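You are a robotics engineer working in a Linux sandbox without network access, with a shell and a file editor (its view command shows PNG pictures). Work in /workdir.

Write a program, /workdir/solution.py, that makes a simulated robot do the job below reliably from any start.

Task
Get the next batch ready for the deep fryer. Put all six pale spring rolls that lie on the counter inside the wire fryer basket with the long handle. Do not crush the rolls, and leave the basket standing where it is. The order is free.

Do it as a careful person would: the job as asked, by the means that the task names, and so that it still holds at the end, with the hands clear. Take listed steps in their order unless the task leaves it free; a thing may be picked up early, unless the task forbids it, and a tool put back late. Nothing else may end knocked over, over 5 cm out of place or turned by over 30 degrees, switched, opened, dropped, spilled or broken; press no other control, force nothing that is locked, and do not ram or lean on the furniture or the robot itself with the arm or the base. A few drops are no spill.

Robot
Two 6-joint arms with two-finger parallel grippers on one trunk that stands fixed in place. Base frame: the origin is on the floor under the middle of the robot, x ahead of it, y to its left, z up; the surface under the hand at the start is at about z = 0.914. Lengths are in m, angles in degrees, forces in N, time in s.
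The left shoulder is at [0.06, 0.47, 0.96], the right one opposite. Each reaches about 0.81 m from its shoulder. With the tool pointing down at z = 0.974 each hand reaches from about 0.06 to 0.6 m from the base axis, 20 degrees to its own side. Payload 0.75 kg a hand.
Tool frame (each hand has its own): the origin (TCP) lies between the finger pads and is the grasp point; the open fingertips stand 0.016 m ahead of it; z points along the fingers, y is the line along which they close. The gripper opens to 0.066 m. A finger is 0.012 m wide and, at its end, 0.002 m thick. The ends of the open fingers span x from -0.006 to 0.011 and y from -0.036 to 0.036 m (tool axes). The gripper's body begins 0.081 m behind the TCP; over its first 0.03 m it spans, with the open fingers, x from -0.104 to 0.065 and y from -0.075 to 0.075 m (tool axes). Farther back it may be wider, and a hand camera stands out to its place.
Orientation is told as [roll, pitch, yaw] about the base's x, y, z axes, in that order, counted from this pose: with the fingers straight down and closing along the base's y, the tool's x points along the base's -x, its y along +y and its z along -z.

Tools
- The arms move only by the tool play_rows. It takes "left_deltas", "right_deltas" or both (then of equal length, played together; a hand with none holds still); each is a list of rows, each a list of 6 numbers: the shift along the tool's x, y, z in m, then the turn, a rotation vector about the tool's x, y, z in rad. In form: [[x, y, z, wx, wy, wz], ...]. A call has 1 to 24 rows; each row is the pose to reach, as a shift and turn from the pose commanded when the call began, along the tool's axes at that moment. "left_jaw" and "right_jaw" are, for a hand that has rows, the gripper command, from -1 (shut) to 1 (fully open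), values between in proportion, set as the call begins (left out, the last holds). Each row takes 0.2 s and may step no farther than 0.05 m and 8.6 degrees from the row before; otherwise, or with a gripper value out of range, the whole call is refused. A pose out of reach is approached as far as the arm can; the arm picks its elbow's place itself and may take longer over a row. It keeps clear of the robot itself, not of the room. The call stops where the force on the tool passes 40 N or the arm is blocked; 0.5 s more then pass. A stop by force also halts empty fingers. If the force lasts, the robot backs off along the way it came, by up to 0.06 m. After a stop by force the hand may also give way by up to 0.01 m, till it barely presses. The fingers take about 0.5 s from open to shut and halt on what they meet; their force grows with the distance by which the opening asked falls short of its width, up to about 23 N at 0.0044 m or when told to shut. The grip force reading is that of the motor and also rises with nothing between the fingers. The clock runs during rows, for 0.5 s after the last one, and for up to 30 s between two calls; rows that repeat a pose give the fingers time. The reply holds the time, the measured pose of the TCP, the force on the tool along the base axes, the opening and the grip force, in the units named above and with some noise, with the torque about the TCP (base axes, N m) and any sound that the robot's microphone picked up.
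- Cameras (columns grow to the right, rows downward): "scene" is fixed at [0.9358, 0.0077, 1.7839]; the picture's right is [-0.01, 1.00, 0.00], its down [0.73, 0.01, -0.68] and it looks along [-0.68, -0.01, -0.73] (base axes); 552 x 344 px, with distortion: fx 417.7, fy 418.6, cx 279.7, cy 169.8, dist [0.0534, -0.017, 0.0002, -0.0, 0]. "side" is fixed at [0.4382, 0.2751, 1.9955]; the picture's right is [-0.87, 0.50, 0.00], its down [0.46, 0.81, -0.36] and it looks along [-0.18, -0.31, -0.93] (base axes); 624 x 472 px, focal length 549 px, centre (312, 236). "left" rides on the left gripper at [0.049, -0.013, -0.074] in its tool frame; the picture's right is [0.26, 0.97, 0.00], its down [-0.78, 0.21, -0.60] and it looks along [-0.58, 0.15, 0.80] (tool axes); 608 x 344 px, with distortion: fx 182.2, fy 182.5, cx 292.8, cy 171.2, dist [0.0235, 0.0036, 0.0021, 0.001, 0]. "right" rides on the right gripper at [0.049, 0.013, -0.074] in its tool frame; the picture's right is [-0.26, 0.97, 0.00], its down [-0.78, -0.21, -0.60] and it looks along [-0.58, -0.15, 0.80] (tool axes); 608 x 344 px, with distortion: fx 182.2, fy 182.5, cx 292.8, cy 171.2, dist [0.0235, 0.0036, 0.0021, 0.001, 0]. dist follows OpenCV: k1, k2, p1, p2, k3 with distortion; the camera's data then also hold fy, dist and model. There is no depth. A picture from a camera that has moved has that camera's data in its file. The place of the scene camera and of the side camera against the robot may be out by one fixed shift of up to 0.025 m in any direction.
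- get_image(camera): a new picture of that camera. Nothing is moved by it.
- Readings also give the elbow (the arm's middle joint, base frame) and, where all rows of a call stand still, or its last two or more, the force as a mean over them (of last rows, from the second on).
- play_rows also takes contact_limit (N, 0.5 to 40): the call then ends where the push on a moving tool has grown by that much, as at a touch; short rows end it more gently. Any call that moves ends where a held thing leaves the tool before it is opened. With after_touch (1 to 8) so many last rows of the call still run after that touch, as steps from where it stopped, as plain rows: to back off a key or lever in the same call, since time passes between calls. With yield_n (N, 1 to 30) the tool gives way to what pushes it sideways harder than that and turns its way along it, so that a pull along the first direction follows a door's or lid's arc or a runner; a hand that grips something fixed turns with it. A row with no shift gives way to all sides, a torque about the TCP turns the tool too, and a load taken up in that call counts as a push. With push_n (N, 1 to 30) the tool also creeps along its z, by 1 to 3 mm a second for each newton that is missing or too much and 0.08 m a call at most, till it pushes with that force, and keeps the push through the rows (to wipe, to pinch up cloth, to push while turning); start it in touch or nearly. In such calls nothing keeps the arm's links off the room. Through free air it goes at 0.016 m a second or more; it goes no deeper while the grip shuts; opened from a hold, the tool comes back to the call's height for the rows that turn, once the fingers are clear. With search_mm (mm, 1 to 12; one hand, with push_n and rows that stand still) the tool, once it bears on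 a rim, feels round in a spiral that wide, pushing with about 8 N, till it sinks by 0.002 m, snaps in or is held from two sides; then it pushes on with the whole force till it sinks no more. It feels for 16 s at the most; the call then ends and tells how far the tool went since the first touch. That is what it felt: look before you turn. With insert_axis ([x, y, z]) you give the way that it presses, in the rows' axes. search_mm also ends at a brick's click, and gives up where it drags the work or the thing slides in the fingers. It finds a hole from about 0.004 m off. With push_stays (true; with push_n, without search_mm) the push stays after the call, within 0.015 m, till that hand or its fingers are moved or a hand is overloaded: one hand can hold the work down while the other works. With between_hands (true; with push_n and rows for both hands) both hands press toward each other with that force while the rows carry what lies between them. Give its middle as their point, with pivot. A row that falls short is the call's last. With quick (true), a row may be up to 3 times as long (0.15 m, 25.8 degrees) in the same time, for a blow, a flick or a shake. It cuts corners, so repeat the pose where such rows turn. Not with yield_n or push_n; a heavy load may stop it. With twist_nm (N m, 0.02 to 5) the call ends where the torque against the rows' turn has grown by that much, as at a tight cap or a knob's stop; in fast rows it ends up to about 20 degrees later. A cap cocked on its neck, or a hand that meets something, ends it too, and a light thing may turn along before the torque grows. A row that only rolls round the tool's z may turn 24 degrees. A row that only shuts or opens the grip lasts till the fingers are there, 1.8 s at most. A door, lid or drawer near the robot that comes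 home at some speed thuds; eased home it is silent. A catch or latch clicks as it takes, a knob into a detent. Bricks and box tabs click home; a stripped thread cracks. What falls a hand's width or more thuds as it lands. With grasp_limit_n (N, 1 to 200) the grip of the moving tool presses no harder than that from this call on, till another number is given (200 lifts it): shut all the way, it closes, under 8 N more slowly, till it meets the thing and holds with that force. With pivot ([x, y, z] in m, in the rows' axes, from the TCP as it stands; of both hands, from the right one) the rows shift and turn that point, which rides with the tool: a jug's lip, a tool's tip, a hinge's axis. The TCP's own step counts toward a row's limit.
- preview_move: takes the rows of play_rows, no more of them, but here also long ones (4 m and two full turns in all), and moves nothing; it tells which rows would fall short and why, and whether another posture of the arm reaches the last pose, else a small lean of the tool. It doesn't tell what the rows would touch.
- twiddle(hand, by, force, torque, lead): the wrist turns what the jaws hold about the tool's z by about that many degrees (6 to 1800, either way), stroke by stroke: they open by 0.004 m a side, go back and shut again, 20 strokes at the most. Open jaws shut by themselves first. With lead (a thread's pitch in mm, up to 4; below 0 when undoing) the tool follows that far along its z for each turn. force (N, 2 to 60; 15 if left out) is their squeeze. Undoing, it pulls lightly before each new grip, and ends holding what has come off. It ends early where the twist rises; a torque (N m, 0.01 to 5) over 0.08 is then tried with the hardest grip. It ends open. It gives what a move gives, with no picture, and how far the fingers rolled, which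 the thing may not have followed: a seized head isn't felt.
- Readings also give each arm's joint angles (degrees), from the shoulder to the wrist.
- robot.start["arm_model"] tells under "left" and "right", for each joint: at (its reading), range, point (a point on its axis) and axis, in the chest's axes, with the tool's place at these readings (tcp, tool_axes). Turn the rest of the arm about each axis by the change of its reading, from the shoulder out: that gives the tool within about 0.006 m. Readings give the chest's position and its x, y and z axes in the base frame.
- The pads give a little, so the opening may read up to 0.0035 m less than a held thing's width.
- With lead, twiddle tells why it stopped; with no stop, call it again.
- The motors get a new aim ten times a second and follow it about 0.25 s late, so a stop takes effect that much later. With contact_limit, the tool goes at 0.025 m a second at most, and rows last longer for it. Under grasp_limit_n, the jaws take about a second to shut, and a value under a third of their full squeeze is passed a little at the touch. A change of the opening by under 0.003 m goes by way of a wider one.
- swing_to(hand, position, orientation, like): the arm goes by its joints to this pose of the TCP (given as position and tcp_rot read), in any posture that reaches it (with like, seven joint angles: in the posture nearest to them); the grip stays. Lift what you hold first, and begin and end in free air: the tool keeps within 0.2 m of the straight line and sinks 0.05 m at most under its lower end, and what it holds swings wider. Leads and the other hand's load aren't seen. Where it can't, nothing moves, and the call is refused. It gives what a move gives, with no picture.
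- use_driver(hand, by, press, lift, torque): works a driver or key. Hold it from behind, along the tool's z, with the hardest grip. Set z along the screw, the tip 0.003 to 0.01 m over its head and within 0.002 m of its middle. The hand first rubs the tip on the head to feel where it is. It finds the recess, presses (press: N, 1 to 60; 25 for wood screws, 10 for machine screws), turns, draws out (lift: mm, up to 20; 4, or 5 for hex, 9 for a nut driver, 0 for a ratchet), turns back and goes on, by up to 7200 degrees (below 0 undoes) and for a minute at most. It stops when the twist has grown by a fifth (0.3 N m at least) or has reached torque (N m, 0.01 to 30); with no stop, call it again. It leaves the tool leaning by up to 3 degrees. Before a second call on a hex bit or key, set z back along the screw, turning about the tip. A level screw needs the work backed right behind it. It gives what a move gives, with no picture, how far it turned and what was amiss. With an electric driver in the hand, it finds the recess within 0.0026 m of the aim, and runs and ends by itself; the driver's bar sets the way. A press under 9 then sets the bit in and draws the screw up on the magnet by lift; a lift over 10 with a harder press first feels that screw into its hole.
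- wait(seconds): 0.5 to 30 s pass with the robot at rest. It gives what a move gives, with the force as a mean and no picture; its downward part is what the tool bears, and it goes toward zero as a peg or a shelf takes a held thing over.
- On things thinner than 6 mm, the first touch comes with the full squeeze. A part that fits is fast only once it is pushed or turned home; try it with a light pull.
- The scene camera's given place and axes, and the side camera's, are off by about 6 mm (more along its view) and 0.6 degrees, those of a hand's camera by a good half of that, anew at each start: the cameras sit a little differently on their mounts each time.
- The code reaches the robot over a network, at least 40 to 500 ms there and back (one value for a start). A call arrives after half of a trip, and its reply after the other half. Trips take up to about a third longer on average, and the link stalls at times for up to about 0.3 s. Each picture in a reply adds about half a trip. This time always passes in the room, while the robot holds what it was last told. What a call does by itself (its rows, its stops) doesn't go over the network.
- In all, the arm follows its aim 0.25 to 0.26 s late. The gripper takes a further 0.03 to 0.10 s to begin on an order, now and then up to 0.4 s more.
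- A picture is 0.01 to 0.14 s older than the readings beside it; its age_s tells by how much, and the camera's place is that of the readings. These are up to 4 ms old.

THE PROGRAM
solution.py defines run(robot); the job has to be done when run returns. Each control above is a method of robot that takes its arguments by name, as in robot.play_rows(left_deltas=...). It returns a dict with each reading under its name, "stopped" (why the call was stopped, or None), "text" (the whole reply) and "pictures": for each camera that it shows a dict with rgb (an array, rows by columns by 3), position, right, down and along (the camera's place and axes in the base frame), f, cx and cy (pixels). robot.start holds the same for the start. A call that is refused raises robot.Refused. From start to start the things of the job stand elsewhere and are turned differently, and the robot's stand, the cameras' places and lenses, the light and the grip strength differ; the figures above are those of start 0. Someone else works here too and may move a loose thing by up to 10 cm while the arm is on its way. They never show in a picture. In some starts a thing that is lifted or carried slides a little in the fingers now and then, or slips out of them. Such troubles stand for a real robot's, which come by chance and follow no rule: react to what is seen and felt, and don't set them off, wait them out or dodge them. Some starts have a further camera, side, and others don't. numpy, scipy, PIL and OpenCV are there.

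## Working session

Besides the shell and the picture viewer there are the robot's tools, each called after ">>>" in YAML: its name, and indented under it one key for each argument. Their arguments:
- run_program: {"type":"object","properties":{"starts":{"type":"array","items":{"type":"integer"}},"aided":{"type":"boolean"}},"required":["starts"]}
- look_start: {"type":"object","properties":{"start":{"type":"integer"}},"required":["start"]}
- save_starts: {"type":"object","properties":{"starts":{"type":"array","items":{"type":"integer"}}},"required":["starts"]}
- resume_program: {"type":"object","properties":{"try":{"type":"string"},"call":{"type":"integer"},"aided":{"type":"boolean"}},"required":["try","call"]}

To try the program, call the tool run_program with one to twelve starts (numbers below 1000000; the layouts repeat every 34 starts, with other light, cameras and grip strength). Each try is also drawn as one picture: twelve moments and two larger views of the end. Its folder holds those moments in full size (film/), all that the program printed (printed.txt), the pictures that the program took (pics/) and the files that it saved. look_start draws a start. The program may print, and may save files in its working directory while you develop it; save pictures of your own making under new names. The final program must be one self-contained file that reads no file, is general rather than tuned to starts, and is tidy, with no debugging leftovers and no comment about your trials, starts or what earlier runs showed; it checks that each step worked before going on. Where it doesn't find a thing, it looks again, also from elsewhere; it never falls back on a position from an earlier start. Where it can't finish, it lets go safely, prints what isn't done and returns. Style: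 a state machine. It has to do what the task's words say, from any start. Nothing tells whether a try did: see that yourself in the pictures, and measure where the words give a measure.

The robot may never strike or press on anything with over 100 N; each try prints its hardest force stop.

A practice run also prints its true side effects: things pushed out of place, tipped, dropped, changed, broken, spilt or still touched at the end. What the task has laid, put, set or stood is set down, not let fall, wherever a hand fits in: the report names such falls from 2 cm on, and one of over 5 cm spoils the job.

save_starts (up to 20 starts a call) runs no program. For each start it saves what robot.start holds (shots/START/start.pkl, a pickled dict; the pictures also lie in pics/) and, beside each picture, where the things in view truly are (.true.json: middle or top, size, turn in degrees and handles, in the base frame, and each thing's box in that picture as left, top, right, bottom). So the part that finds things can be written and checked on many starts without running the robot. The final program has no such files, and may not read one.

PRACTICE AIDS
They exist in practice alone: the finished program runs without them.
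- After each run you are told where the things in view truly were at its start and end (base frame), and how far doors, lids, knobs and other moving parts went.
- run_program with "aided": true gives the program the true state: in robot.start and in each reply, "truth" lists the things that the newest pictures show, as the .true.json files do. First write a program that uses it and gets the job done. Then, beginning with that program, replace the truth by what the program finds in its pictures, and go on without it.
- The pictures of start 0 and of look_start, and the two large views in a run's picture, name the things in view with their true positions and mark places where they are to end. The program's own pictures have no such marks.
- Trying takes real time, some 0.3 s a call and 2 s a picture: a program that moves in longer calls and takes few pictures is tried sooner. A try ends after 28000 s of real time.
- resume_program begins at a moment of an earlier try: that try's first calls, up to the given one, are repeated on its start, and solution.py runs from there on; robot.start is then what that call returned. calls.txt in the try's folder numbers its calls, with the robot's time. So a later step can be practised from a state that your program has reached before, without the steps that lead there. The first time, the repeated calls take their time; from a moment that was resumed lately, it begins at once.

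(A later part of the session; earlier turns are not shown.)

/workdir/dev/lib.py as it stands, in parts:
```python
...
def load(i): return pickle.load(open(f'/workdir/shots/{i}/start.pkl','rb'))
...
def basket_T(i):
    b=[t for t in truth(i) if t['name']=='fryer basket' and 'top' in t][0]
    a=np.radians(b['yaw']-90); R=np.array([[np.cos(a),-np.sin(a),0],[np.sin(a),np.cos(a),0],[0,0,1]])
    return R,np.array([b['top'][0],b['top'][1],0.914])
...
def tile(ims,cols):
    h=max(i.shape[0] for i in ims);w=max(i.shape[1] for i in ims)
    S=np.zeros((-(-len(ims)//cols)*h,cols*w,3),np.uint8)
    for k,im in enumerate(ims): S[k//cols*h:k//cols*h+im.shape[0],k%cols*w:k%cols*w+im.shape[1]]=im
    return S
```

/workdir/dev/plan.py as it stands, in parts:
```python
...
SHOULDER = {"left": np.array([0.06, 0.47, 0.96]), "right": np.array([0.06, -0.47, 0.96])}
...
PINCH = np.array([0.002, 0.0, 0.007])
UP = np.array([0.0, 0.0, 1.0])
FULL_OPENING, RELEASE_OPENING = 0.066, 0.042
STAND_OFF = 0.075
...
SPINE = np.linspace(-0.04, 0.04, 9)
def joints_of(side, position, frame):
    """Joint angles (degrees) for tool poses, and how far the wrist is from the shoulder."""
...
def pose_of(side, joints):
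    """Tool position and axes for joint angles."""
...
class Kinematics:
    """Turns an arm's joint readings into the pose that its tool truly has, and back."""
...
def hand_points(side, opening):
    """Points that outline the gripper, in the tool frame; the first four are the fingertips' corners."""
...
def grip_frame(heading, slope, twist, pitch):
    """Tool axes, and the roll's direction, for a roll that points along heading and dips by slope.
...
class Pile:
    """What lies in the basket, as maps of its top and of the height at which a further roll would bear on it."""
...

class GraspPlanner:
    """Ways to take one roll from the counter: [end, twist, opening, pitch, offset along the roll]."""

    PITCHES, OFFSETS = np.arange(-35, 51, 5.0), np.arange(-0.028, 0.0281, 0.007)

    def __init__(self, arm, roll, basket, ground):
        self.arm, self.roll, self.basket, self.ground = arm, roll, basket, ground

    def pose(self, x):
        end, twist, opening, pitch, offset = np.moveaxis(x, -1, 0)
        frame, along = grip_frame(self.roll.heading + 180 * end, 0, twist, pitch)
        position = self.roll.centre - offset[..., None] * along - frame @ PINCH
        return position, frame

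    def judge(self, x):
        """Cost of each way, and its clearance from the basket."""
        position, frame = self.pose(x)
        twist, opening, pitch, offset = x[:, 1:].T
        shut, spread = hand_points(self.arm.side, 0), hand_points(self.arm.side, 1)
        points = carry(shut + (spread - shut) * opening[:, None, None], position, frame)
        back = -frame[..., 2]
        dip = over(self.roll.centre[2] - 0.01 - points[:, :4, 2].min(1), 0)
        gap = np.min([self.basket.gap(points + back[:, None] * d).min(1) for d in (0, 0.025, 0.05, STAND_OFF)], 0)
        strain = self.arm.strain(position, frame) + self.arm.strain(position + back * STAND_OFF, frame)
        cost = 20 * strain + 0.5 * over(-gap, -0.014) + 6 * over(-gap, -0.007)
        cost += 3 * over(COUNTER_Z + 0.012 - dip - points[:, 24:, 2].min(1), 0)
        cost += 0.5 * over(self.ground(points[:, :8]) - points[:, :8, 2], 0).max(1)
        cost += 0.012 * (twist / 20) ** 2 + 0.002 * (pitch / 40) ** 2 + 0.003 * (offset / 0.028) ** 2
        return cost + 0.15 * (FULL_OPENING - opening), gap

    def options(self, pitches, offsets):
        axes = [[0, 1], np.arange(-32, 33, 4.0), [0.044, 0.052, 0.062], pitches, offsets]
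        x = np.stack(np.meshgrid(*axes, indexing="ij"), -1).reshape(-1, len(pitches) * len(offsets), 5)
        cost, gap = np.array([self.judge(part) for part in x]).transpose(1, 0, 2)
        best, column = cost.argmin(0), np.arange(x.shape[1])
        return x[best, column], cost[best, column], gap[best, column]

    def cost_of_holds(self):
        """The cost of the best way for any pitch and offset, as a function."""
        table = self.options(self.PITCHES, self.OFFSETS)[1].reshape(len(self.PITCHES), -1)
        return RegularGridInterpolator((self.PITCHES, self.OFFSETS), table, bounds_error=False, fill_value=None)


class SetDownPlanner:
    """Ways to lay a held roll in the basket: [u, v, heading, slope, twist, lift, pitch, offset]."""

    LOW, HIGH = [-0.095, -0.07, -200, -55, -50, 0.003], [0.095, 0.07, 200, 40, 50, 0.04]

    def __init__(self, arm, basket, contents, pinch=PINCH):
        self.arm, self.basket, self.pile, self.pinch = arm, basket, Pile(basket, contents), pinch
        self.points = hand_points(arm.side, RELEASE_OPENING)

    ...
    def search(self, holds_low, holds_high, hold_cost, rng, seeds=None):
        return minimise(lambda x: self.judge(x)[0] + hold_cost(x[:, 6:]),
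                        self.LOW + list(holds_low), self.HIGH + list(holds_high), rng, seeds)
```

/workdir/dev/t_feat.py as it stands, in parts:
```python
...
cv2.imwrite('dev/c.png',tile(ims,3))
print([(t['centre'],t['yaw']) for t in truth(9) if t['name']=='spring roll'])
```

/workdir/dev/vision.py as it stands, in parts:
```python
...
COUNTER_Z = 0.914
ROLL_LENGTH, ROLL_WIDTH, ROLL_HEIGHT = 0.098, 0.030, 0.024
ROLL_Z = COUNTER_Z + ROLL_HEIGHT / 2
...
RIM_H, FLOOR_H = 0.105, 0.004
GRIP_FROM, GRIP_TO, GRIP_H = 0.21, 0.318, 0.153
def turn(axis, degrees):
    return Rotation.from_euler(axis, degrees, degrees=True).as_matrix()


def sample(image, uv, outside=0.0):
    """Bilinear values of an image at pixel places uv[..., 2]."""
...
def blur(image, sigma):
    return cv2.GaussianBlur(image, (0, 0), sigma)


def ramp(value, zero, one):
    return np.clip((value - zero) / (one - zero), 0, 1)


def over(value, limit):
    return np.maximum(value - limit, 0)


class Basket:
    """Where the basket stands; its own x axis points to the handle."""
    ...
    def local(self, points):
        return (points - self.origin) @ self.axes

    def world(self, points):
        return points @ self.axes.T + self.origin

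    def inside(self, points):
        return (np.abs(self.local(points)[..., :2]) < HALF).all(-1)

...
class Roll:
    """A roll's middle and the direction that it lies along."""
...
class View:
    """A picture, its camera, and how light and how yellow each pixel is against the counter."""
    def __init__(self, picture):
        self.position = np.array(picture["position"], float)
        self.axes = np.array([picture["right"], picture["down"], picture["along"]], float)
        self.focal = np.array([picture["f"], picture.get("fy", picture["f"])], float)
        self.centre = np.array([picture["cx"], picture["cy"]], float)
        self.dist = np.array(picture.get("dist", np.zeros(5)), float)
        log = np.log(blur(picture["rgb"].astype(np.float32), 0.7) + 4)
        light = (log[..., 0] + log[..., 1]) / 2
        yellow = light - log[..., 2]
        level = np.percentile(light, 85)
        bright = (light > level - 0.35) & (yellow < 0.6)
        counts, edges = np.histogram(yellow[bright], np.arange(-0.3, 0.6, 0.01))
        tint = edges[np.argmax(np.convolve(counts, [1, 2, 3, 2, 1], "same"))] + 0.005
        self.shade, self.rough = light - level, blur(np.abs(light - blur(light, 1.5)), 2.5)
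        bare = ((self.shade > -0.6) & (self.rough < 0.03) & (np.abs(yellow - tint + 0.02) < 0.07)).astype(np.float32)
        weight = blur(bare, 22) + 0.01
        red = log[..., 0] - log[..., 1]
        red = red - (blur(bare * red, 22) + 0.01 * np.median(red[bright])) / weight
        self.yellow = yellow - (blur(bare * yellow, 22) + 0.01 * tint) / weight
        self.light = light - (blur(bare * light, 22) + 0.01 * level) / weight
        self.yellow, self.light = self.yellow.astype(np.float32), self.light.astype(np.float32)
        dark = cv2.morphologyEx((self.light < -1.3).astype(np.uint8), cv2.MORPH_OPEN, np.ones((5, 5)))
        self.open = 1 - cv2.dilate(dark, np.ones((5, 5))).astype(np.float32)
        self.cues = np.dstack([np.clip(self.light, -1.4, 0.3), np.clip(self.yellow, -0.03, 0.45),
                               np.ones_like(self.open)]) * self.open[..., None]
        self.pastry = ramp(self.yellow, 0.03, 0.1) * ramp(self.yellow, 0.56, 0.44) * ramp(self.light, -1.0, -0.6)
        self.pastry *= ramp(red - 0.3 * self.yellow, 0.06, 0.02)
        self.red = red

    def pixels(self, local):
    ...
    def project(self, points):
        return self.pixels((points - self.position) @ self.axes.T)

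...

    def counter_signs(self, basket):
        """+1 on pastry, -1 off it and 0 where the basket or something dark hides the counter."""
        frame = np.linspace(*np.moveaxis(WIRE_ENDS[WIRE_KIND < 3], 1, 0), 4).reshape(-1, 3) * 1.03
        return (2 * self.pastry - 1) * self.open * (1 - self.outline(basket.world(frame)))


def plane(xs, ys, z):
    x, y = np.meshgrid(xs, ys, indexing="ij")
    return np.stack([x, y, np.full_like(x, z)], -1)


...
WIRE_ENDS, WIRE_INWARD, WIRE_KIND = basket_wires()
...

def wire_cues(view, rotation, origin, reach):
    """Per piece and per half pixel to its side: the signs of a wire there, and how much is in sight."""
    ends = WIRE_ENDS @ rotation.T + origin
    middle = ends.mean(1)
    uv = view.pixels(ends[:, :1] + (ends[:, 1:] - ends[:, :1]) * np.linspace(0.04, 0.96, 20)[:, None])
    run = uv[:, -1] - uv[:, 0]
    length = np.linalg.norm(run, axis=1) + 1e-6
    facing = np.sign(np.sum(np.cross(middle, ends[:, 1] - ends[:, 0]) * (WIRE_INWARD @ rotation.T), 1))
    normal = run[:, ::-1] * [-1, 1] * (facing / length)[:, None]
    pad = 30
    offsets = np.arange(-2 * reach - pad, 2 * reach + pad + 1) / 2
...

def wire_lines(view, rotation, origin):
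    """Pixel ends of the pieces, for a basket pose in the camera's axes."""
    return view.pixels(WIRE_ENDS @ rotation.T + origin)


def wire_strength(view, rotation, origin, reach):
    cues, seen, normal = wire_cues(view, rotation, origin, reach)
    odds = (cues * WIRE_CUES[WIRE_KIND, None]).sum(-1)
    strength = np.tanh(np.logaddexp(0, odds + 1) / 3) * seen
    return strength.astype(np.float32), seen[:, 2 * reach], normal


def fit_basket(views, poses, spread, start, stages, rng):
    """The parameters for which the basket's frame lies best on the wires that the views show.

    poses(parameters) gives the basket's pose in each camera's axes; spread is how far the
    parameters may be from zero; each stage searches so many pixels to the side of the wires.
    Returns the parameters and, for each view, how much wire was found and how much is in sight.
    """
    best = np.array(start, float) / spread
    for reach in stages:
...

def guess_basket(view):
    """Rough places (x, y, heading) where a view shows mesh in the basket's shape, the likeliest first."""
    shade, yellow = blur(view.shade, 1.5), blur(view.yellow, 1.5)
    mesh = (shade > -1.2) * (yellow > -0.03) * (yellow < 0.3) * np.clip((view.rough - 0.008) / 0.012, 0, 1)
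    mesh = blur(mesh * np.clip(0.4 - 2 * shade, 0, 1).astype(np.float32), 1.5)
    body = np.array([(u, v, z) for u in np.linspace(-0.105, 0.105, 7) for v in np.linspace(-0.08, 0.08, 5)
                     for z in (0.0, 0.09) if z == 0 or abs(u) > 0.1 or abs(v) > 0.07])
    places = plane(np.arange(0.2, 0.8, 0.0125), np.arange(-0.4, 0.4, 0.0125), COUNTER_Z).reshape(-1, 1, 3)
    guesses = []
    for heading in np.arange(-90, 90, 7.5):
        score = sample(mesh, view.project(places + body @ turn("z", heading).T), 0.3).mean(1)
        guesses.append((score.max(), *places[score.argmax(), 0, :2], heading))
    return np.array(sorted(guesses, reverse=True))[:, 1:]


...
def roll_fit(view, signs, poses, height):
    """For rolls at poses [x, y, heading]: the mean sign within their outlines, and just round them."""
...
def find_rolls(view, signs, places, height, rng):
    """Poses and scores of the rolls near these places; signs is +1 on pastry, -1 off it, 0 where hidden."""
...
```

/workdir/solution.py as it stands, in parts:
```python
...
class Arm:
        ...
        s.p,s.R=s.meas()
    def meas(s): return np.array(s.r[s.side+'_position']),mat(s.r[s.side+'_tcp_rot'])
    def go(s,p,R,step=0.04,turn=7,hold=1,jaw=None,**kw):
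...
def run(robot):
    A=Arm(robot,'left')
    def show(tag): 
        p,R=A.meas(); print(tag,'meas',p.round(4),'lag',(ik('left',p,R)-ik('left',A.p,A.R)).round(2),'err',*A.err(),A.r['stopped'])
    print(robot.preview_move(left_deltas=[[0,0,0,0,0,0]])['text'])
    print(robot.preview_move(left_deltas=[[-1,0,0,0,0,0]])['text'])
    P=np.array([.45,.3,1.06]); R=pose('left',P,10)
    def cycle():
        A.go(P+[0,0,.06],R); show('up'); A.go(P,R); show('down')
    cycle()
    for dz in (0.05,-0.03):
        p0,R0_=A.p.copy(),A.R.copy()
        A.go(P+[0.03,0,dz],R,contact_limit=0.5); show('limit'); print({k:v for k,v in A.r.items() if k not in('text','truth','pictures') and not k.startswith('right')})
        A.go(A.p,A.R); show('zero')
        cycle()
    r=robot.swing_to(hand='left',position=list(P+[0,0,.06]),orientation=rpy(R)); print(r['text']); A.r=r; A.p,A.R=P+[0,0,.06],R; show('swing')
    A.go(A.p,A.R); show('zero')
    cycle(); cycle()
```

View /workdir/dev/c.png

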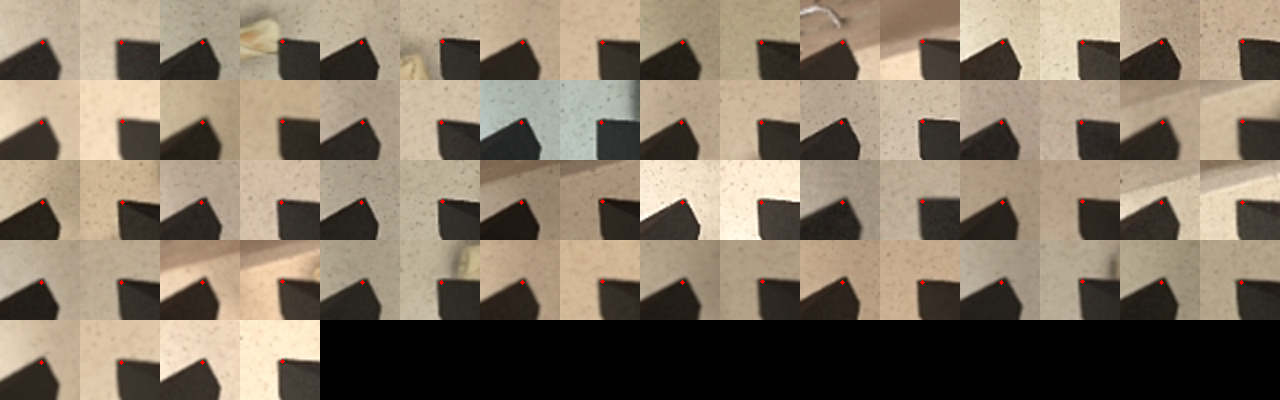

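```bash
cd /workdir; python3 - <<'E'
s=open('dev/vision.py').read()
a,b=s.index('def fit_basket('),s.index('def guess_basket(')
s=s[:a]+'''def fit_wires(view, pose, spread, start, reach, rng):
    """The parameters for which the basket's frame lies best on the wires in a view, and how much wire that finds.

    pose(parameters) gives the basket's axes and origin; spread is how far the parameters may be
    from zero; the search begins reach pixels to the side of the wires and narrows from there.
    """
    best = start / spread
    while True:
        strength, _, normal = wire_strength(view, *pose(best * spread), reach)
        here = wire_middles(view, *pose(best * spread))
        slope = np.stack([((wire_middles(view, *pose((best + 0.01 * e) * spread)) - here) * normal).sum(1) * 100
                          for e in np.eye(len(best))]) * (strength.max(1) > 0)
        shown = max(np.count_nonzero(strength.max(1)), 1)
        cover = np.linalg.inv(np.eye(len(best)) + slope @ slope.T * len(best) / shown / (0.5 * reach) ** 2)
        step, piece = np.zeros(len(best)), np.arange(len(strength))
        for soft in np.geomspace(reach / 5, max(reach / 20, 0.3), 10):
            curves = cv2.dilate(strength, np.ones((1, 2 * int(soft) + 1)))
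            curves = cv2.GaussianBlur(curves, (0, 1), 1.5 * soft)
            trials = rng.multivariate_normal(step, cover, 2000, method="cholesky")
            index = np.clip(np.round(2 * (trials @ slope + reach)), 0, 4 * reach).astype(int)
            score = curves[piece, index].sum(1) - 0.15 * np.square(trials + best).sum(1)
            elite = trials[np.argsort(-score)[:100]] - step
            cover = 0.3 * cover + 0.7 * elite.T @ elite / len(elite)
            step = step + elite.mean(0)
        best = best + step
        if reach <= 3:
            return best * spread, wire_strength(view, *pose(best * spread), 1)[0].max(1).sum()
        reach = max(int(reach / 2.2), 3)


class Sighting:
    """Where a view shows the basket, which may be turned about a pivot and shifted from where it is expected."""

    def __init__(self, view, basket, pivot, turns, shifts, rng, tries=4):
        def pose(x):
            swing = Rotation.from_rotvec(x[:3]).as_matrix()
            return swing @ basket.axes, swing @ (basket.origin - pivot) + pivot + x[3:]

        spread = np.r_[np.radians(turns) * np.ones(3), shifts * np.ones(3)]
        near = view.focal[0] / np.linalg.norm(basket.origin + [0, 0, RIM_H / 2] - view.position)
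        reach = int(np.clip(2 * near * (spread[3:].max() + 0.2 * spread[:3].max()), 4, 40))
        fits = [fit_wires(view, pose, spread, rng.normal(size=6) * spread * 0.6 * (k > 0), reach // (1 + k % 2), rng)
                for k in range(tries)]
        x = max(fits, key=lambda fit: fit[1])[0]
        fits += [fit_wires(view, pose, spread, x + rng.normal(size=6) * spread * 0.2, max(reach // 4, 4), rng)
                 for _ in range(tries - 1)]
        x, self.found = max(fits, key=lambda fit: fit[1])
        self.view, (self.axes, self.origin) = view, pose(x)
        self.basket = Basket(*self.origin[:2], np.degrees(np.arctan2(self.axes[1, 0], self.axes[0, 0])))
        strength, seen, normal = wire_strength(view, self.axes, self.origin, 1)
        self.share = self.found / max(seen.sum(), 15)
        self.pieces = strength.max(1) > 0.4
        self.middles, self.normal = wire_middles(view, self.axes, self.origin)[self.pieces], normal[self.pieces]

    def misfit(self, basket, position, axes):
        """By how many pixels the wires would be missed if the basket and the camera stood so."""
        ends = self.view.pixels((basket.world(WIRE_ENDS[self.pieces]) - position) @ axes.T)
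        return ((ends.mean(1) - self.middles) * self.normal).sum(1)


'''+s[b:]
s=s.replace('''def wire_cues(view, rotation, origin, reach):
    """Per piece and per half pixel to its side: the signs of a wire there, and how much is in sight."""
''','''def wire_cues(view, axes, origin, reach):
    """Per piece and per half pixel to its side: the signs of a wire there, and how much is in sight."""
    rotation, origin = view.axes @ axes, view.axes @ (origin - view.position)
''')
a,b=s.index('def wire_lines('),s.index('def wire_strength(')
s=s[:a]+'''def wire_middles(view, axes, origin):
    return view.project(WIRE_ENDS @ axes.T + origin).mean(1)


'''+s[b:]
s=s.replace('''def wire_strength(view, rotation, origin, reach):
    cues, seen, normal = wire_cues(view, rotation, origin, reach)''','''def wire_strength(view, axes, origin, reach):
    cues, seen, normal = wire_cues(view, axes, origin, reach)''')
s=s.replace('''        self.pastry = ramp(self.yellow, 0.03, 0.1) * ramp(self.yellow, 0.56, 0.44) * ramp(self.light, -1.0, -0.6)
        self.pastry *= ramp(red - 0.3 * self.yellow, 0.06, 0.02)
        self.red = red
''','''        self.pastry = (ramp(self.yellow, 0.03, 0.1) * ramp(blur(self.yellow, 1.2), 0.52, 0.42)
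                       * ramp(self.light, -1.0, -0.6) * ramp(red - 0.3 * self.yellow, 0.08, 0.03))
''')
s=s.replace('''def guess_basket(view):
    """Rough places (x, y, heading) where a view shows mesh in the basket's shape, the likeliest first."""''','''def search_basket(view, rng):
    """The best sighting among the places where a view shows mesh in the basket's shape."""''')
s=s.replace('''    return np.array(sorted(guesses, reverse=True))[:, 1:]
''','''    guesses = [Basket(*guess[1:]) for guess in sorted(guesses, reverse=True)[:14]]
    best = max((Sighting(view, guess, guess.origin, [0.3, 0.3, 6], 0.015, rng, 1) for guess in guesses),
               key=lambda sighting: sighting.found).basket
    return Sighting(view, best, best.origin, [0.5, 0.5, 2], 0.012, rng)
''')
s+='''

class Clutter:
    """A map of where something other than the bare counter or a roll has been seen."""

    CORNER, STEP = np.array([0.1, -0.7]), 0.0025

    def __init__(self):
        self.cells = plane(*(c + self.STEP * np.arange(n) for c, n in zip(self.CORNER, (320, 560))), COUNTER_Z + 0.01)
        self.chart = np.zeros(self.cells.shape[:2], np.uint8)

    def add(self, view, hidden):
        foreign = (view.light < -0.9) | (view.yellow < -0.15)
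        uv, ray = view.project(self.cells), view.position - self.cells
        known = (sample(1 - hidden, uv) > 0.99) & (np.linalg.norm(ray[..., :2], axis=-1) < 1.2 * ray[..., 2])
        known &= ray @ view.axes[2] < 0
        self.chart[known] = sample(foreign.astype(np.float32), uv)[known] > 0.5

    def crowding(self, rolls):
        """A function that tells how deep points lie within the clutter or these rolls, a margin included."""
        taken = cv2.morphologyEx(self.chart, cv2.MORPH_CLOSE, np.ones((7, 7)))
        for roll in rolls:
            taken |= roll.distance(self.cells) < ROLL_WIDTH / 2
        inward, outward = (cv2.distanceTransform(mask, cv2.DIST_L2, 3) for mask in (taken, 1 - taken))
        depth = np.clip((inward - outward) * self.STEP + 0.004, 0, 0.018).astype(np.float32)
        return lambda points: sample(depth, (points[..., 1::-1] - self.CORNER[::-1]) / self.STEP)
'''
s=s.replace('''    def counter_signs(self, basket):
        """+1 on pastry, -1 off it and 0 where the basket or something dark hides the counter."""
        frame = np.linspace(*np.moveaxis(WIRE_ENDS[WIRE_KIND < 3], 1, 0), 4).reshape(-1, 3) * 1.03
        return (2 * self.pastry - 1) * self.open * (1 - self.outline(basket.world(frame)))
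''','''    def basket_outline(self, basket):
        return self.outline(basket.world(np.linspace(*WIRE_ENDS[WIRE_KIND < 3].swapaxes(0, 1), 4).reshape(-1, 3) * 1.03))

    def signs(self, hidden):
        """+1 on pastry, -1 off it, and 0 where the picture is dark or hidden."""
        return (2 * self.pastry - 1) * self.open * (1 - hidden)
''')
s=s.replace("        self.dist = np.array(picture.get(\"dist\", np.zeros(5)), float)\n","        self.dist = np.array(picture.get(\"dist\", np.zeros(5)), float)\n")
open('dev/vision.py','w').write(s)

p=open('dev/plan.py').read()
a,b=p.index('class GraspPlanner:'),p.index('class SetDownPlanner:')
p=p[:a]+'''class GraspPlanner:
    """Ways to take one roll from the counter: [end, twist, opening, shift aside, pitch, offset along the roll]."""

    PITCHES, OFFSETS = np.arange(-35, 51, 5.0), np.linspace(-0.027, 0.027, 7)
    STANCES = [(0.064, 0), (0.054, 0.005), (0.054, -0.005), (0.044, 0)]

    def __init__(self, model, roll, basket, crowding):
        self.model, self.roll, self.basket, self.crowding = model, roll, basket, crowding

    def pose(self, x):
        end, twist, _, shift, pitch, offset = np.moveaxis(x, -1, 0)
        frame, along = grip_frame(self.roll.heading + 180 * end, 0, twist, pitch)
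        aside = np.cross(UP, along) * shift[..., None]
        return self.roll.centre - offset[..., None] * along + aside - frame @ PINCH, frame

    def judge(self, x):
        """Cost of each way, and its clearance from the basket."""
        position, frame = self.pose(x)
        twist, opening, _, pitch, offset = x[:, 1:].T
        shut, spread = hand_points(self.model.side, 0), hand_points(self.model.side, 1)
        points = carry(shut + (spread - shut) * opening[:, None, None], position, frame)
        back = -frame[..., 2]
        gap = np.min([self.basket.gap(points + back[:, None] * d).min(1) for d in (0, 0.035, STAND_OFF)], 0)
        strain = self.model.strain(position, frame) + self.model.strain(position + back * STAND_OFF, frame)
        dip = over(self.roll.centre[2] - 0.01 - points[:, :4, 2].min(1), 0)
        cost = 20 * strain + 0.5 * over(-gap, -0.014) + 6 * over(-gap, -0.007)
        cost += 3 * over(COUNTER_Z + 0.012 - dip - points[:, 24:, 2].min(1), 0)
        cost += 1.5 * self.crowding(points[:, :4]).max(1) + 0.4 * self.crowding(points[:, 4:8]).max(1)
        cost += 0.012 * (twist / 20) ** 2 + 0.002 * (pitch / 40) ** 2 + 0.003 * (offset / 0.028) ** 2
        return cost + 0.15 * (FULL_OPENING - opening), gap

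    def best(self, holds):
        """For each hold [pitch, offset]: the best way, its cost and its clearance."""
        ways = np.array([[[end, twist, *stance, *hold] for hold in holds]
                         for end in (0, 1) for twist in range(-32, 33, 4) for stance in self.STANCES])
        cost, gap = np.hstack([self.judge(part) for part in ways.reshape(8, -1, 6)]).reshape(2, -1, len(holds))
        best, column = cost.argmin(0), np.arange(len(holds))
        return ways[best, column], cost[best, column], gap[best, column]

    def cost_of_holds(self):
        """The cost of the best way for any hold, as a function."""
        table = self.best([(pitch, offset) for pitch in self.PITCHES for offset in self.OFFSETS])[1]
        return RegularGridInterpolator((self.PITCHES, self.OFFSETS), table.reshape(len(self.PITCHES), -1))


'''+p[b:]
p=p.replace("self.arm.","self.model.").replace("""    def __init__(self, arm, basket, contents, pinch=PINCH):
        self.arm, self.basket, self.pile, self.pinch = arm, basket, Pile(basket, contents), pinch
        self.points = hand_points(arm.side, RELEASE_OPENING)""","""    def __init__(self, model, basket, contents, pinch=PINCH):
        self.model, self.basket, self.pile, self.pinch = model, basket, Pile(basket, contents), pinch
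        self.points = hand_points(model.side, RELEASE_OPENING)""")
open('dev/plan.py','w').write(p)
E
cat > dev/arm.py <<'E'
from plan import *
from scipy.optimize import least_squares

TIP_CORNERS = np.array([[0.008, -0.0342, 0.016], [0.008, 0.0342, 0.016]])
RAISE = np.array([0, -1.0, 0, 0, 0, 0])


class Stopped(Exception):
    """A move ended before its last row."""


class Arm:
    """One arm with its camera. It moves along joint paths and makes up for the lag of its soft joints."""

    # How much more the joints read than they are told (degrees), after growing and after shrinking.
    LAG = np.array([[-0.1, 0.0, -0.3, -0.15, 0.0, -0.2], [0.2, 1.6, 0.6, 0.15, 0.35, 0.2]])

    def __init__(self, robot, side):
        self.robot, self.side = robot, side
        self.read(robot.start)
        self.home, self.lag, self.aim = self.joints, self.LAG.copy(), None
        self.model = Kinematics(side, self.home)
        self.first_view = View(robot.start["pictures"][side])
        position, frame = pose_of(side, self.joints)
        self.lens_at, self.lens_axes = (self.first_view.position - position) @ frame, self.first_view.axes @ frame
        self.brightest, self.load = self.first_view.shade, np.zeros((0, 3))

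    def read(self, reply):
        self.reply, self.width = reply, reply[self.side + "_width"]
        frame = turn("xyz", reply[self.side + "_tcp_rot"]) * [-1, 1, -1]
        self.joints = joints_of(self.side, np.array(reply[self.side + "_position"]), frame)[0]

    def settle(self):
        """Command the pose that the arm is in, so that later rows have a known pose to start from."""
        side, reply = self.side, self.reply
        self.aim = self.joints
        self.read(self.robot.swing_to(hand=side, position=reply[side + "_position"],
                                      orientation=reply[side + "_tcp_rot"], like=reply[side + "_joint angles"]))

    def play(self, aims, **options):
        """Command these joint angles one after the other."""
        for first in range(0, len(aims), 24):
            here, axes = pose_of(self.side, self.aim)
            position, frame = pose_of(self.side, aims[first:first + 24])
            rows = np.hstack([(position - here) @ axes, Rotation.from_matrix(axes.T @ frame).as_rotvec()])
            self.read(self.robot.play_rows(**{self.side + "_deltas": rows.tolist()}, **options))
            if self.reply["stopped"]:
                self.aim = None
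                raise Stopped(self.reply["stopped"])
            self.aim = aims[first:first + 24][-1]

    def follow(self, path, step=0.04, learn=True):
        """Move so that the joints read these angles in turn, with rows of at most this step."""
        if self.aim is None:
            self.settle()
        path, start = np.vstack([self.joints, path]), self.joints
        aims, lag = [self.aim], self.joints - self.aim
        for a, b in zip(path, path[1:]):
            lag = np.where(b - a > 0.06, self.lag[0], np.where(b - a < -0.06, self.lag[1], lag))
            aims += [*np.linspace(aims[-1], a - lag, 4), *np.linspace(a - lag, b - lag, 30)]
        aims = np.array(aims)
        position, frame = pose_of(self.side, aims)
        turned = Rotation.from_matrix(frame[:-1].swapaxes(1, 2) @ frame[1:]).magnitude()
        steps = np.max([np.linalg.norm(np.diff(position, axis=0), axis=1), 0.31 * turned,
                        0.005 * np.abs(np.diff(aims, axis=0)).max(1)], 0)
        marks = np.r_[0, np.cumsum(steps + 1e-9)]
        wanted = np.linspace(0, marks[-1], int(marks[-1] / step) + 2)[1:]
        self.play(np.column_stack([np.interp([*wanted, marks[-1]], marks, column) for column in aims.T]))
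        if learn:
            lag, moved = self.joints - self.aim, self.joints - (path[-2] if len(path) > 2 else start)
            self.lag[0] = np.where(moved > 0.3, lag, np.minimum(self.lag[0], lag))
            self.lag[1] = np.where(moved < -0.3, lag, np.maximum(self.lag[1], lag))
            self.lag = np.clip(self.lag, self.LAG - 1, self.LAG + 1)

    def jaw(self, opening, **options):
        if self.aim is None:
            self.settle()
        self.play(np.tile(self.aim, (2, 1)), **{self.side + "_jaw": 2 * opening / FULL_OPENING - 1}, **options)

    def pose(self):
        return self.model.pose(self.joints)

    def straight(self, position, frame, step=0.02, learn=True):
        """Move the tool along a straight line to a pose that is turned little from its present one."""
        here = self.pose()[0]
        line = np.linspace(here, position, int(np.linalg.norm(position - here) / 0.025) + 2)
        path = self.model.joints(line, np.tile(frame, (len(line), 1, 1)))[0]
        self.follow((path + np.linspace(self.joints - path[0], np.zeros(6), len(line)))[1:], step, learn)

    def headroom(self, joints, basket):
        """By how many degrees the shoulder must rise from these joint angles for the hand to be clear of everything."""
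        rises = np.arange(0, 45, 1.0)
        outline = np.vstack([hand_points(self.side, self.width), self.load])
        points = carry(outline, *self.model.pose((joints[:, None] + rises[:, None] * RAISE).reshape(-1, 6)))
        blocked = (basket.gap(points) < 0.03) | (points[..., 2] < COUNTER_Z + 0.06)
        blocked |= basket.inside(points) & (points[..., 2] < COUNTER_Z + RIM_H + 0.03)
        return (blocked.any(1).reshape(len(joints), -1) * (rises + 1)).max(1)

    def travel(self, goal, basket):
        """Go to these joint angles over everything that stands on the counter."""
        line = np.linspace(self.joints, goal, 25)
        index = np.arange(len(line))
        rise = (self.headroom(line, basket) - 1.5 * np.abs(index - index[:, None])).max(1)
        self.follow(np.vstack([line + rise[:, None] * RAISE, goal]))

    def camera(self, joints, model):
        """Place and axes that the hand camera truly has at these joint readings."""
        position, frame = model.pose(joints)
        mount = self.lens_axes @ Rotation.from_rotvec(model.errors[12:]).as_matrix()
        return position + frame @ (self.lens_at + model.errors[9:12]), mount @ frame.swapaxes(-1, -2)

    def lens_pixels(self, points, model):
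        """Where points of the tool frame show in the hand camera."""
        mount = self.lens_axes @ Rotation.from_rotvec(model.errors[12:]).as_matrix()
        return self.first_view.pixels((points - self.lens_at - model.errors[9:12]) @ mount.T)

    def look(self):
        view = View(self.robot.get_image(camera=self.side)["pictures"][self.side])
        frame = view.axes.T @ self.lens_axes
        view.joints = joints_of(self.side, view.position - frame @ self.lens_at, frame)[0]
        view.position, view.axes = self.camera(view.joints, self.model)
        return view

    def fingers(self):
        """A mask of the fingers in the hand camera."""
        mask = np.zeros_like(self.brightest)
        outer = hand_points(self.side, self.width)[:24]
        for sign in (-1, 1):
            finger = outer[outer[:, 1] * sign > 0]
            finger = np.vstack([finger, finger * [1, 0, 1] + [0, sign * self.width / 2, 0]])
            cv2.fillConvexPoly(mask, cv2.convexHull(self.lens_pixels(finger, self.model).astype(np.int32)), 1)
        mask[280:] = 1
        return cv2.dilate(mask, np.ones((11, 11)))

    def tip_corners(self):
        """Pixels of the open fingertips' corners: the fingers alone stay dark in all pictures."""
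        nominal = Kinematics(self.side, self.home)
        dark = cv2.morphologyEx((self.brightest < -0.7).astype(np.uint8), cv2.MORPH_OPEN, np.ones((3, 3)))
        pixels, corners = np.argwhere(dark)[:, ::-1], []
        for near, beyond in zip(*(self.lens_pixels(TIP_CORNERS * k, nominal) for k in (1, [1.1, 0.99, 1.02]))):
            around = np.vstack([pixels[np.linalg.norm(pixels - near, axis=1) < 26], near + 30 * (near - beyond)])
            height = around @ (beyond - near) / np.linalg.norm(beyond - near)
            corners.append(around[height > height.max() - 1.5].mean(0))
        return np.array(corners)

    def viewpoints(self, targets, basket, rng):
        """Joint angles, clear of everything, from which the hand camera sees most of these points from close by."""
        middle = targets.mean(0)
        bearing = np.degrees(np.arctan2(*(middle - SHOULDER[self.side])[1::-1]))
        joints = rng.uniform([bearing - 22, -10, 28, -45, 35, -115], [bearing + 22, 55, 105, 45, 115, 115], (12000, 6))
        position, frame = self.model.pose(joints)
        lowest = carry(hand_points(self.side, FULL_OPENING), position, frame)[..., 2].min(1)
        joints = joints[(lowest > COUNTER_Z + GRIP_H + 0.045) & (lowest < COUNTER_Z + 0.28) & (frame[:, 2, 2] < -0.65)]
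        position, axes = self.camera(joints, self.model)
        pixels = self.first_view.pixels((targets - position[:, None]) @ axes.swapaxes(1, 2))
        merit = sample(1 - self.fingers(), pixels).mean(1)
        merit -= 3 * over(np.linalg.norm(position - middle, axis=1), 0.3)
        merit -= 2 * over(np.linalg.norm((position - middle)[:, :2], axis=1), 0.16)
        return joints[np.argsort(-merit)[:60]]


def calibrate(arms, sightings, guess):
    """Fit the arms' errors and the basket's place to the sightings; returns the basket and each sighting's misfit."""
    corners = [arm.tip_corners() for arm in arms]

    def unpack(x):
        models = [Kinematics(arm.side, arm.home, errors * Kinematics.SPREAD)
                  for arm, errors in zip(arms, x[3:].reshape(len(arms), -1))]
        return models, Basket(*guess.origin[:2] + 0.03 * x[:2], guess.heading + 4 * x[2])

    def misfits(models, basket):
        return [sighting.misfit(basket, *arm.camera(sighting.view.joints, models[arms.index(arm)]))
                for arm, sighting in sightings]

    def residuals(x):
        models, basket = unpack(x)
        tips = [(arm.lens_pixels(TIP_CORNERS, model) - seen).ravel() * 2 for arm, model, seen in zip(arms, models, corners)]
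        pixels = np.concatenate(misfits(models, basket) + tips) / 1.5
        return np.r_[pixels / (1 + pixels**2 / 4) ** 0.25, x]

    models, basket = unpack(least_squares(residuals, np.zeros(3 + 15 * len(arms)), max_nfev=25).x)
    for arm, model in zip(arms, models):
        arm.model = model
    return basket, [np.abs(misfit).mean() for misfit in misfits(models, basket)]
E
cat > dev/main.py <<'E'
from arm import *
from enum import Enum, auto

ROLL_COUNT = 6
GRIP_FORCE = 6.0
HELD_WIDTHS = (0.016, 0.038)
MAX_GRASPS, MAX_STOPS = 24, 12
COUNTER_PLACES = plane(np.arange(0.15, 0.85, 0.006), np.arange(-0.65, 0.65, 0.006), ROLL_Z).reshape(-1, 3)


class State(Enum):
    FIND_BASKET = auto()
    CALIBRATE = auto()
    CHOOSE = auto()
    SEARCH = auto()
    APPROACH = auto()
    GRASP = auto()
    CARRY = auto()
    SET_DOWN = auto()
    RECOVER = auto()
    FINISH = auto()
    DONE = auto()


class Job:
    """The state machine: each state is the method of its name, and returns the next state."""

    def __init__(self, robot):
        self.robot, self.rng = robot, np.random.default_rng(0)
        self.arms = [Arm(robot, side) for side in SHOULDER]
        self.cameras = {name: None for name in robot.start["pictures"] if name not in SHOULDER}
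        self.clutter, self.waiting, self.laid, self.false_rolls = Clutter(), [], [], []
        self.basket = self.arm = self.roll = self.hold = self.way = None
        self.grasps = self.stops = self.searches = 0

    def run(self):
        state = State.FIND_BASKET
        while state is not State.DONE:
            try:
                state = getattr(self, state.name.lower())()
            except (Stopped, self.robot.Refused) as reason:
                print(f"{state.name}: {reason}")
                self.stops += 1
                state = State.RECOVER if self.stops < MAX_STOPS else State.DONE

    # Seeing

    def fixed_views(self):
        views = {}
        for name, pose in self.cameras.items():
            views[name] = View(self.robot.get_image(camera=name)["pictures"][name])
            if pose:
                views[name].position, views[name].axes = pose
        return views

    def note(self, view, fingers=0):
        """Bring the list of waiting rolls and the map of clutter up to date with a view."""
        hidden = np.maximum(view.basket_outline(self.basket), fingers)
        signs = view.signs(view.basket_outline(self.basket))
        ray = view.position - COUNTER_PLACES
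        places = COUNTER_PLACES[(np.linalg.norm(ray[:, :2], axis=1) < 1.8 * ray[:, 2]) & (ray @ view.axes[2] < 0)]
        found = [roll for roll in find_rolls(view, signs, places, ROLL_Z, self.rng) if roll.score > 0.55]
        for old in self.waiting:
            missing = roll_fit(view, signs, np.array([[*old.centre[:2], old.heading]]), ROLL_Z)[0][0] < -0.6
            if not missing and all(old.distance(roll.centre) > 0.022 for roll in found):
                found.append(old)
        self.waiting = found
        return hidden

    def use(self, arm):
        """Make this the working arm; the other waits at its home."""
        if self.arm not in (None, arm):
            self.arm.travel(self.arm.home, self.basket)
        self.arm = arm

    # States

    def find_basket(self):
        sightings = [search_basket(view, self.rng) for view in self.fixed_views().values()]
        sightings = [sighting for sighting in sightings if sighting.share > 0.38]
        if not sightings:
            return State.FINISH
        best = max(sightings, key=lambda sighting: sighting.found)
        places = [s.basket.origin[:2] for s in sightings if np.linalg.norm(s.basket.origin - best.basket.origin) < 0.07]
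        self.basket = Basket(*np.mean(places, 0), best.basket.heading)
        return State.CALIBRATE

    def calibrate(self):
        sightings, guess = [], self.basket
        for arm in sorted(self.arms, key=self.distance):
            self.use(arm)
            frame = self.basket.world(WIRE_ENDS[WIRE_KIND < 3].mean(1))
            choices, visited = arm.viewpoints(frame, self.basket, self.rng), [arm.home * [1, 1, 1, 1, 1, 0] + [0, 0, 0, 0, 0, 0]]
            for attempt in range(9):
                taken = sum(owner is arm for owner, _ in sightings)
                if taken >= 5:
                    break
                novelty = np.linalg.norm((choices[:, None] - visited) / [12, 20, 30, 35, 30, 90], axis=2).min(1)
                visited.append(choices[novelty.argmax()])
                arm.travel(visited[-1], self.basket)
                view = arm.look()
                arm.brightest = np.maximum(arm.brightest, view.shade)
                doubt = (3, 0.015) if taken < 2 else (1.5, 0.008)
                sighting = Sighting(view, self.basket, arm.pose()[0], *doubt, self.rng, 5)
                if sighting.share > 0.45:
                    sightings.append((arm, sighting))
                    self.basket, misfits = calibrate(self.arms, sightings, guess)
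                    if max(misfits) > 2.5 and taken >= 2:
                        del sightings[int(np.argmax(misfits))]
                        self.basket, misfits = calibrate(self.arms, sightings, guess)
        for name, view in self.fixed_views().items():
            sighting = Sighting(view, self.basket, self.basket.origin, 0.6, 0.015, self.rng, 5)
            back = self.basket.axes @ sighting.axes.T
            self.cameras[name] = (back @ (view.position - sighting.origin) + self.basket.origin, view.axes @ back.T)
        for arm, sighting in sightings:
            sighting.view.position, sighting.view.axes = arm.camera(sighting.view.joints, arm.model)
            self.clutter.add(sighting.view, self.note(sighting.view, arm.fingers()))
        return State.CHOOSE

    def distance(self, arm):
        return np.linalg.norm((self.basket.origin - SHOULDER[arm.side])[:2])

    def grasp_planner(self, arm, roll):
        others = [other for other in self.waiting if other.distance(roll.centre) > 0.015]
        return GraspPlanner(arm.model, roll, self.basket, self.clutter.crowding(others))

    def choose(self):
        for view in self.fixed_views().values():
            self.note(view)
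        rolls = [roll for roll in self.waiting if all(false.distance(roll.centre) > 0.015 for false in self.false_rolls)]
        rolls = sorted(rolls, key=lambda roll: -roll.score)[:max(ROLL_COUNT - len(self.laid), 0)]
        if not rolls or self.grasps >= MAX_GRASPS:
            return State.FINISH

        def arm_for(roll):
            return self.arms[int(self.basket.local(roll.centre)[1] < 0)]

        self.roll = max(rolls, key=lambda roll: (self.distance(arm_for(roll)),
                                                 self.basket.gap(roll.centre + SPINE[:, None] * roll.along).min()))
        self.use(arm_for(self.roll))
        grasps = self.grasp_planner(self.arm, self.roll)
        planner = SetDownPlanner(self.arm.model, self.basket, self.laid)
        self.place, _ = planner.search([-35, -0.027], [50, 0.027], grasps.cost_of_holds(), self.rng)
        self.hold = self.place[6:]
        self.grasps += 1
        return State.APPROACH

    def sight_roll(self):
        """Look at the chosen roll with the hand camera; False if it is not where it was."""
        view = self.arm.look()
        self.clutter.add(view, self.note(view, self.arm.fingers()))
        near = [roll for roll in self.waiting if roll is not self.roll and self.roll.distance(roll.centre) < 0.022]
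        if near:
            heading = self.roll.heading + (near[0].heading - self.roll.heading + 90) % 180 - 90
            self.roll = Roll(near[0].centre, heading, near[0].score)
        return bool(near)

    def approach(self):
        arm = self.arm
        for attempt in range(4):
            planner = self.grasp_planner(arm, self.roll)
            self.way = planner.best([self.hold])[0][0]
            position, frame = planner.pose(self.way)
            stand_off = position - STAND_OFF * frame[:, 2]
            here, axes = arm.pose()
            if attempt and np.linalg.norm(stand_off - here) < 0.025 and np.trace(axes.T @ frame) > 2.95:
                return State.GRASP
            arm.travel(arm.model.joints(stand_off, frame)[0], self.basket)
            if not self.sight_roll():
                if self.roll in self.waiting:
                    self.false_rolls.append(self.roll)
                return State.CHOOSE
        return State.CHOOSE

    def grasp(self):
        arm = self.arm
        position, frame = self.grasp_planner(arm, self.roll).pose(self.way)
        if self.way[2] < 0.06:
            arm.jaw(self.way[2])
        arm.straight(position - 0.055 * frame[:, 2], frame)
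        arm.straight(position - 0.03 * frame[:, 2], frame)
        arm.look()
        arm.straight(position - 0.012 * frame[:, 2], frame, 0.012)
        arm.straight(position, frame, 0.008, learn=False)
        arm.jaw(0, grasp_limit_n=GRIP_FORCE)
        here, axes = arm.pose()
        held = HELD_WIDTHS[0] < arm.width < HELD_WIDTHS[1]
        if not held:
            arm.jaw(self.way[2])
        arm.straight(here - 0.06 * frame[:, 2], frame)
        if not held:
            arm.jaw(FULL_OPENING)
            return State.CHOOSE
        self.waiting = [roll for roll in self.waiting if roll.distance(self.roll.centre) > 0.015]
        along = grip_frame(self.roll.heading + 180 * self.way[0], 0, 0, 0)[1] @ axes
        middle = (self.roll.centre - here) @ axes * [1, 0, 1]
        arm.load = middle + np.linspace(-0.05, 0.05, 5)[:, None] * along + [0, 0, 0.012]
        return State.CARRY

    def carry(self):
        arm = self.arm
        arm.look()
        planner = SetDownPlanner(arm.model, self.basket, self.laid)
        position, frame, centre, along = (a[0] for a in planner.pose(self.place[None]))
        self.goal = arm.model.joints(position, frame)[0]
        arm.travel(self.goal + arm.headroom(self.goal[None], self.basket)[0] * RAISE, self.basket)
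        arm.look()
        if arm.width < HELD_WIDTHS[0]:
            return State.RECOVER
        self.lying = Roll(centre - UP * planner.judge(self.place[None])[2][0], self.place[2] + self.basket.heading)
        return State.SET_DOWN

    def set_down(self):
        arm = self.arm
        hover = arm.joints
        for share in (0.7, 0.25, 0.08):
            arm.follow([self.goal + share * (hover - self.goal)[1] * -RAISE], 0.02)
        arm.follow([self.goal], 0.008, learn=False)
        arm.look()
        arm.jaw(RELEASE_OPENING)
        arm.load = arm.load[:0]
        self.laid.append(self.lying)
        arm.follow([arm.joints + 3 * RAISE], 0.015, learn=False)
        arm.follow([hover], 0.03)
        arm.jaw(FULL_OPENING)
        arm.look()
        return State.CHOOSE

    def recover(self):
        arm = self.arm
        arm.follow([arm.joints + arm.headroom(arm.joints[None], self.basket)[0] * RAISE], 0.02)
        if len(arm.load) and arm.width > HELD_WIDTHS[0]:
            return State.CARRY
        arm.load = arm.load[:0]
        arm.jaw(FULL_OPENING)
        return State.CHOOSE

    def finish(self):
        self.use(None)
        print(f"{len(self.laid)} of {ROLL_COUNT} rolls were laid in the basket.")
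        return State.DONE


def run(robot):
    Job(robot).run()
E
cat > dev/debug.py <<'E'

# ---- debugging aid, appended to development builds only
import pickle, time
np.set_printoptions(precision=1, suppress=True, linewidth=220)
LOG = []
class Spy:
    def __init__(s, robot): s.r = robot; s.start = robot.start; s.Refused = robot.Refused; s.truth = robot.start.get('truth', []); s.n = 0; s.state = ''; s.clock = 0; s.job = None
    def __getattr__(s, name):
        def call(**kw):
            r = getattr(s.r, name)(**kw); s.n += 1; s.clock = r.get('clock', s.clock)
            if r.get('truth'): s.truth = r['truth']
            if name == 'get_image':
                j = s.job; c = kw['camera']; a = [a for a in j.arms if a.side == c]
                LOG.append(dict(n=s.n, state=s.state, cam=c, pic=r['pictures'][c], truth=r.get('truth'), basket=j.basket and (*j.basket.origin[:2], j.basket.heading),
                                errors=a[0].model.errors if a else None, width=a[0].width if a else None, fixed=j.cameras.get(c), hold=j.hold, laid=[(r.centre, r.heading) for r in j.laid]))
            return r
        return call
def wrap(cls, name, after):
    f = getattr(cls, name)
    def g(self, *a, **k):
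        out = f(self, *a, **k); after(self, out, *a, **k); return out
    setattr(cls, name, g)
def true_rolls(spy): return [t for t in spy.truth if t['name'] == 'spring roll']
def versus(spy, roll):
    T = true_rolls(spy)
    if not T: return ''
    t = min(T, key=lambda t: np.linalg.norm(t['centre'] - roll.centre)); d = (t['centre'] - roll.centre) * 1e3
    return 'true-mine along %.0f across %.0f z %.0f yaw %.0f tilt %s' % (d @ roll.along, d @ np.cross(UP, roll.along), d[2], (t['yaw'] - roll.heading + 90) % 180 - 90, t.get('tilt'))
def after_follow(arm, out, path, step=0.04, learn=True):
    if VERBOSE or not learn:
        e = (arm.pose()[0] - arm.model.pose(np.array(path)[-1])[0]) * 1e3
        print('      follow', arm.robot.n, 'err mm', e, 'dq', arm.joints - np.array(path)[-1], 'F %.0f' % np.linalg.norm(arm.reply[arm.side + '_contact_force']))
wrap(Arm, 'follow', after_follow)
wrap(Arm, 'jaw', lambda arm, out, o, **k: print('      jaw %.3f -> %.4f %.1f N' % (o, arm.width, arm.reply[arm.side + '_grasp_force'])))
wrap(Job, 'sight_roll', lambda j, out: print('    sight', out, j.roll.centre * 1e3, '%.0f score %.2f' % (j.roll.heading, j.roll.score), versus(j.robot, j.roll)))
_cal = calibrate
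def calibrate(arms, sightings, guess):
    b, m = _cal(arms, sightings, guess)
    if VERBOSE: print('    cal', sightings[-1][0].side, '%.2f' % sightings[-1][1].share, b.origin[:2] * 1e3, '%.1f' % b.heading, np.array(m))
    calibrate.last = m
    return b, m
def report(j, name):
    spy = j.robot
    if name == 'calibrate':
        print('    basket', j.basket.origin[:2] * 1e3, '%.1f' % j.basket.heading, [(t['top'], t['yaw'] - 90) for t in spy.start.get('truth', []) if t['name'] == 'fryer basket' and 'top' in t][:1], 'misfit', np.array(calibrate.last))
        for a in j.arms: print('    ', a.side, a.model.errors * np.r_[[1] * 6, [1e3] * 6, [57.3] * 3])
    if name == 'choose':
        print('    waiting', ['%.0f,%.0f,%.0f(%.2f)' % (*r.centre[:2] * 1e3, r.heading, r.score) for r in j.waiting])
        if j.laid: print('    laid', [versus(spy, r)[10:] for r in j.laid])
        if j.roll and j.arm and len(j.laid) < 6:
            c = [a[0] for a in SetDownPlanner(j.arm.model, j.basket, j.laid).judge(j.place[None])]
            print('    plan', j.arm.side, j.roll.centre[:2] * 1e3, j.place * [1e3, 1e3, 1, 1, 1, 1e3, 1, 1e3], 'cost,gap,fall,strain', np.array(c) * 1e3)
    if name == 'approach' and j.way is not None: print('    way', j.way * [1, 1, 1e3, 1e3, 1, 1e3], np.array([a[0] for a in j.grasp_planner(j.arm, j.roll).judge(j.way[None])]) * 1e3)
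def instrument(name):
    f = getattr(Job, name)
    def g(self):
        self.robot.state = name; self.robot.job = self; t = time.process_time()
        print('%s  (call %d, t=%.0f)' % (name.upper(), self.robot.n, self.robot.clock))
        out = f(self); report(self, name); return out
    setattr(Job, name, g)
for st in State:
    if hasattr(Job, st.name.lower()): instrument(st.name.lower())
def run(robot):
    try: Job(Spy(robot)).run()
    finally: pickle.dump(dict(log=LOG, start=robot.start), open('log.pkl', 'wb'))
E
cat > dev/build.py <<'E'
import sys,re
parts=[open('/workdir/dev/%s.py'%n).read() for n in ('vision','plan','arm','main')]
imports=set(); body=[]
for p in parts:
    lines=p.split('\n'); keep=[]
    for l in lines:
        if re.match(r'(from|import) ',l):
            if not l.endswith('*'): imports.add(l)
        else: keep.append(l)
    body.append('\n'.join(keep).strip('\n'))
std=sorted(l for l in imports if 'enum' in l); rest=sorted((l for l in imports if l not in std),key=lambda l:(l.startswith('from'),l))
import os
doc=open('/workdir/dev/doc.txt').read() if os.path.exists('/workdir/dev/doc.txt') else ''
s=doc+'\n'.join(std)+'\n\n'+'\n'.join(rest)+'\n\n'+'\n\n\n'.join(body)+'\n'
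if 'debug' in sys.argv: s+='\nVERBOSE=%s\n'%('v' in sys.argv)+open('/workdir/dev/debug.py').read()
for a in sys.argv[1:]:
    if a.endswith('.py'): s+='\n'+open(a).read()
open('/workdir/solution.py','w').write(s); compile(s,'solution.py','exec'); print(len(s.split('\n')),'lines')
E
python3 dev/build.py debug v
cat > dev/t_dry.py <<'E'
import sys; sys.path.insert(0,'dev')
from lib import *
from main import *
class R:
    class Refused(Exception): pass
    def __init__(s,i): s.start=load(i)
    def get_image(s,camera): return s.start
r=R(0); j=Job(r); print(j.find_basket(), j.basket.origin, j.basket.heading)
for a in j.arms:
    print(a.viewpoints(j.basket.world(WIRE_ENDS[WIRE_KIND < 3].mean(1)),j.basket,j.rng)[::10].round(), a.tip_corners())
j.cameras={k:None for k in j.cameras}; j.arm=j.arms[0]; j.use=lambda a:None
import time; t=time.time(); print(j.choose(),j.place,len(j.waiting),time.time()-t)
E
python3 dev/t_dry.py
```

```text
1104 lines
State.CALIBRATE [ 0.40940015 -0.00992009  0.914     ] -4.042594992043707
[[ -33.   36.   36.  -41.   97.  -25.]
 [ -58.   31.   37.   -5.   91. -101.]
 [ -49.   35.   31.   -4.   91.  103.]
 [ -71.   18.   59.   21.   77.   -9.]
 [ -59.   35.   29.  -18.  100.  -64.]
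 [ -46.   15.   55.  -15.   82.  -53.]] [[246.7         99.4       ]
 [356.07692308 146.53846154]]
[[  56.   33.   28.   -3.  108.  -62.]
 [  48.   20.   54.   16.   80.   30.]
 [  60.   25.   40.   -6.   93.   -4.]
 [  55.   16.   52.   -0.   95.  -51.]
 [  39.   10.   60.   27.   72.   64.]
 [  66.   29.   41.  -22.  102. -112.]] [[231.66666667 148.66666667]
 [360.28571429 116.71428571]]
State.APPROACH [ 4.76731275e-02 -9.66322134e-03 -8.99029342e+01 -6.06498196e+00
  1.82629179e+01  3.00000000e-03  3.57853260e+00 -1.71231084e-04] 6 1.5660779476165771
```

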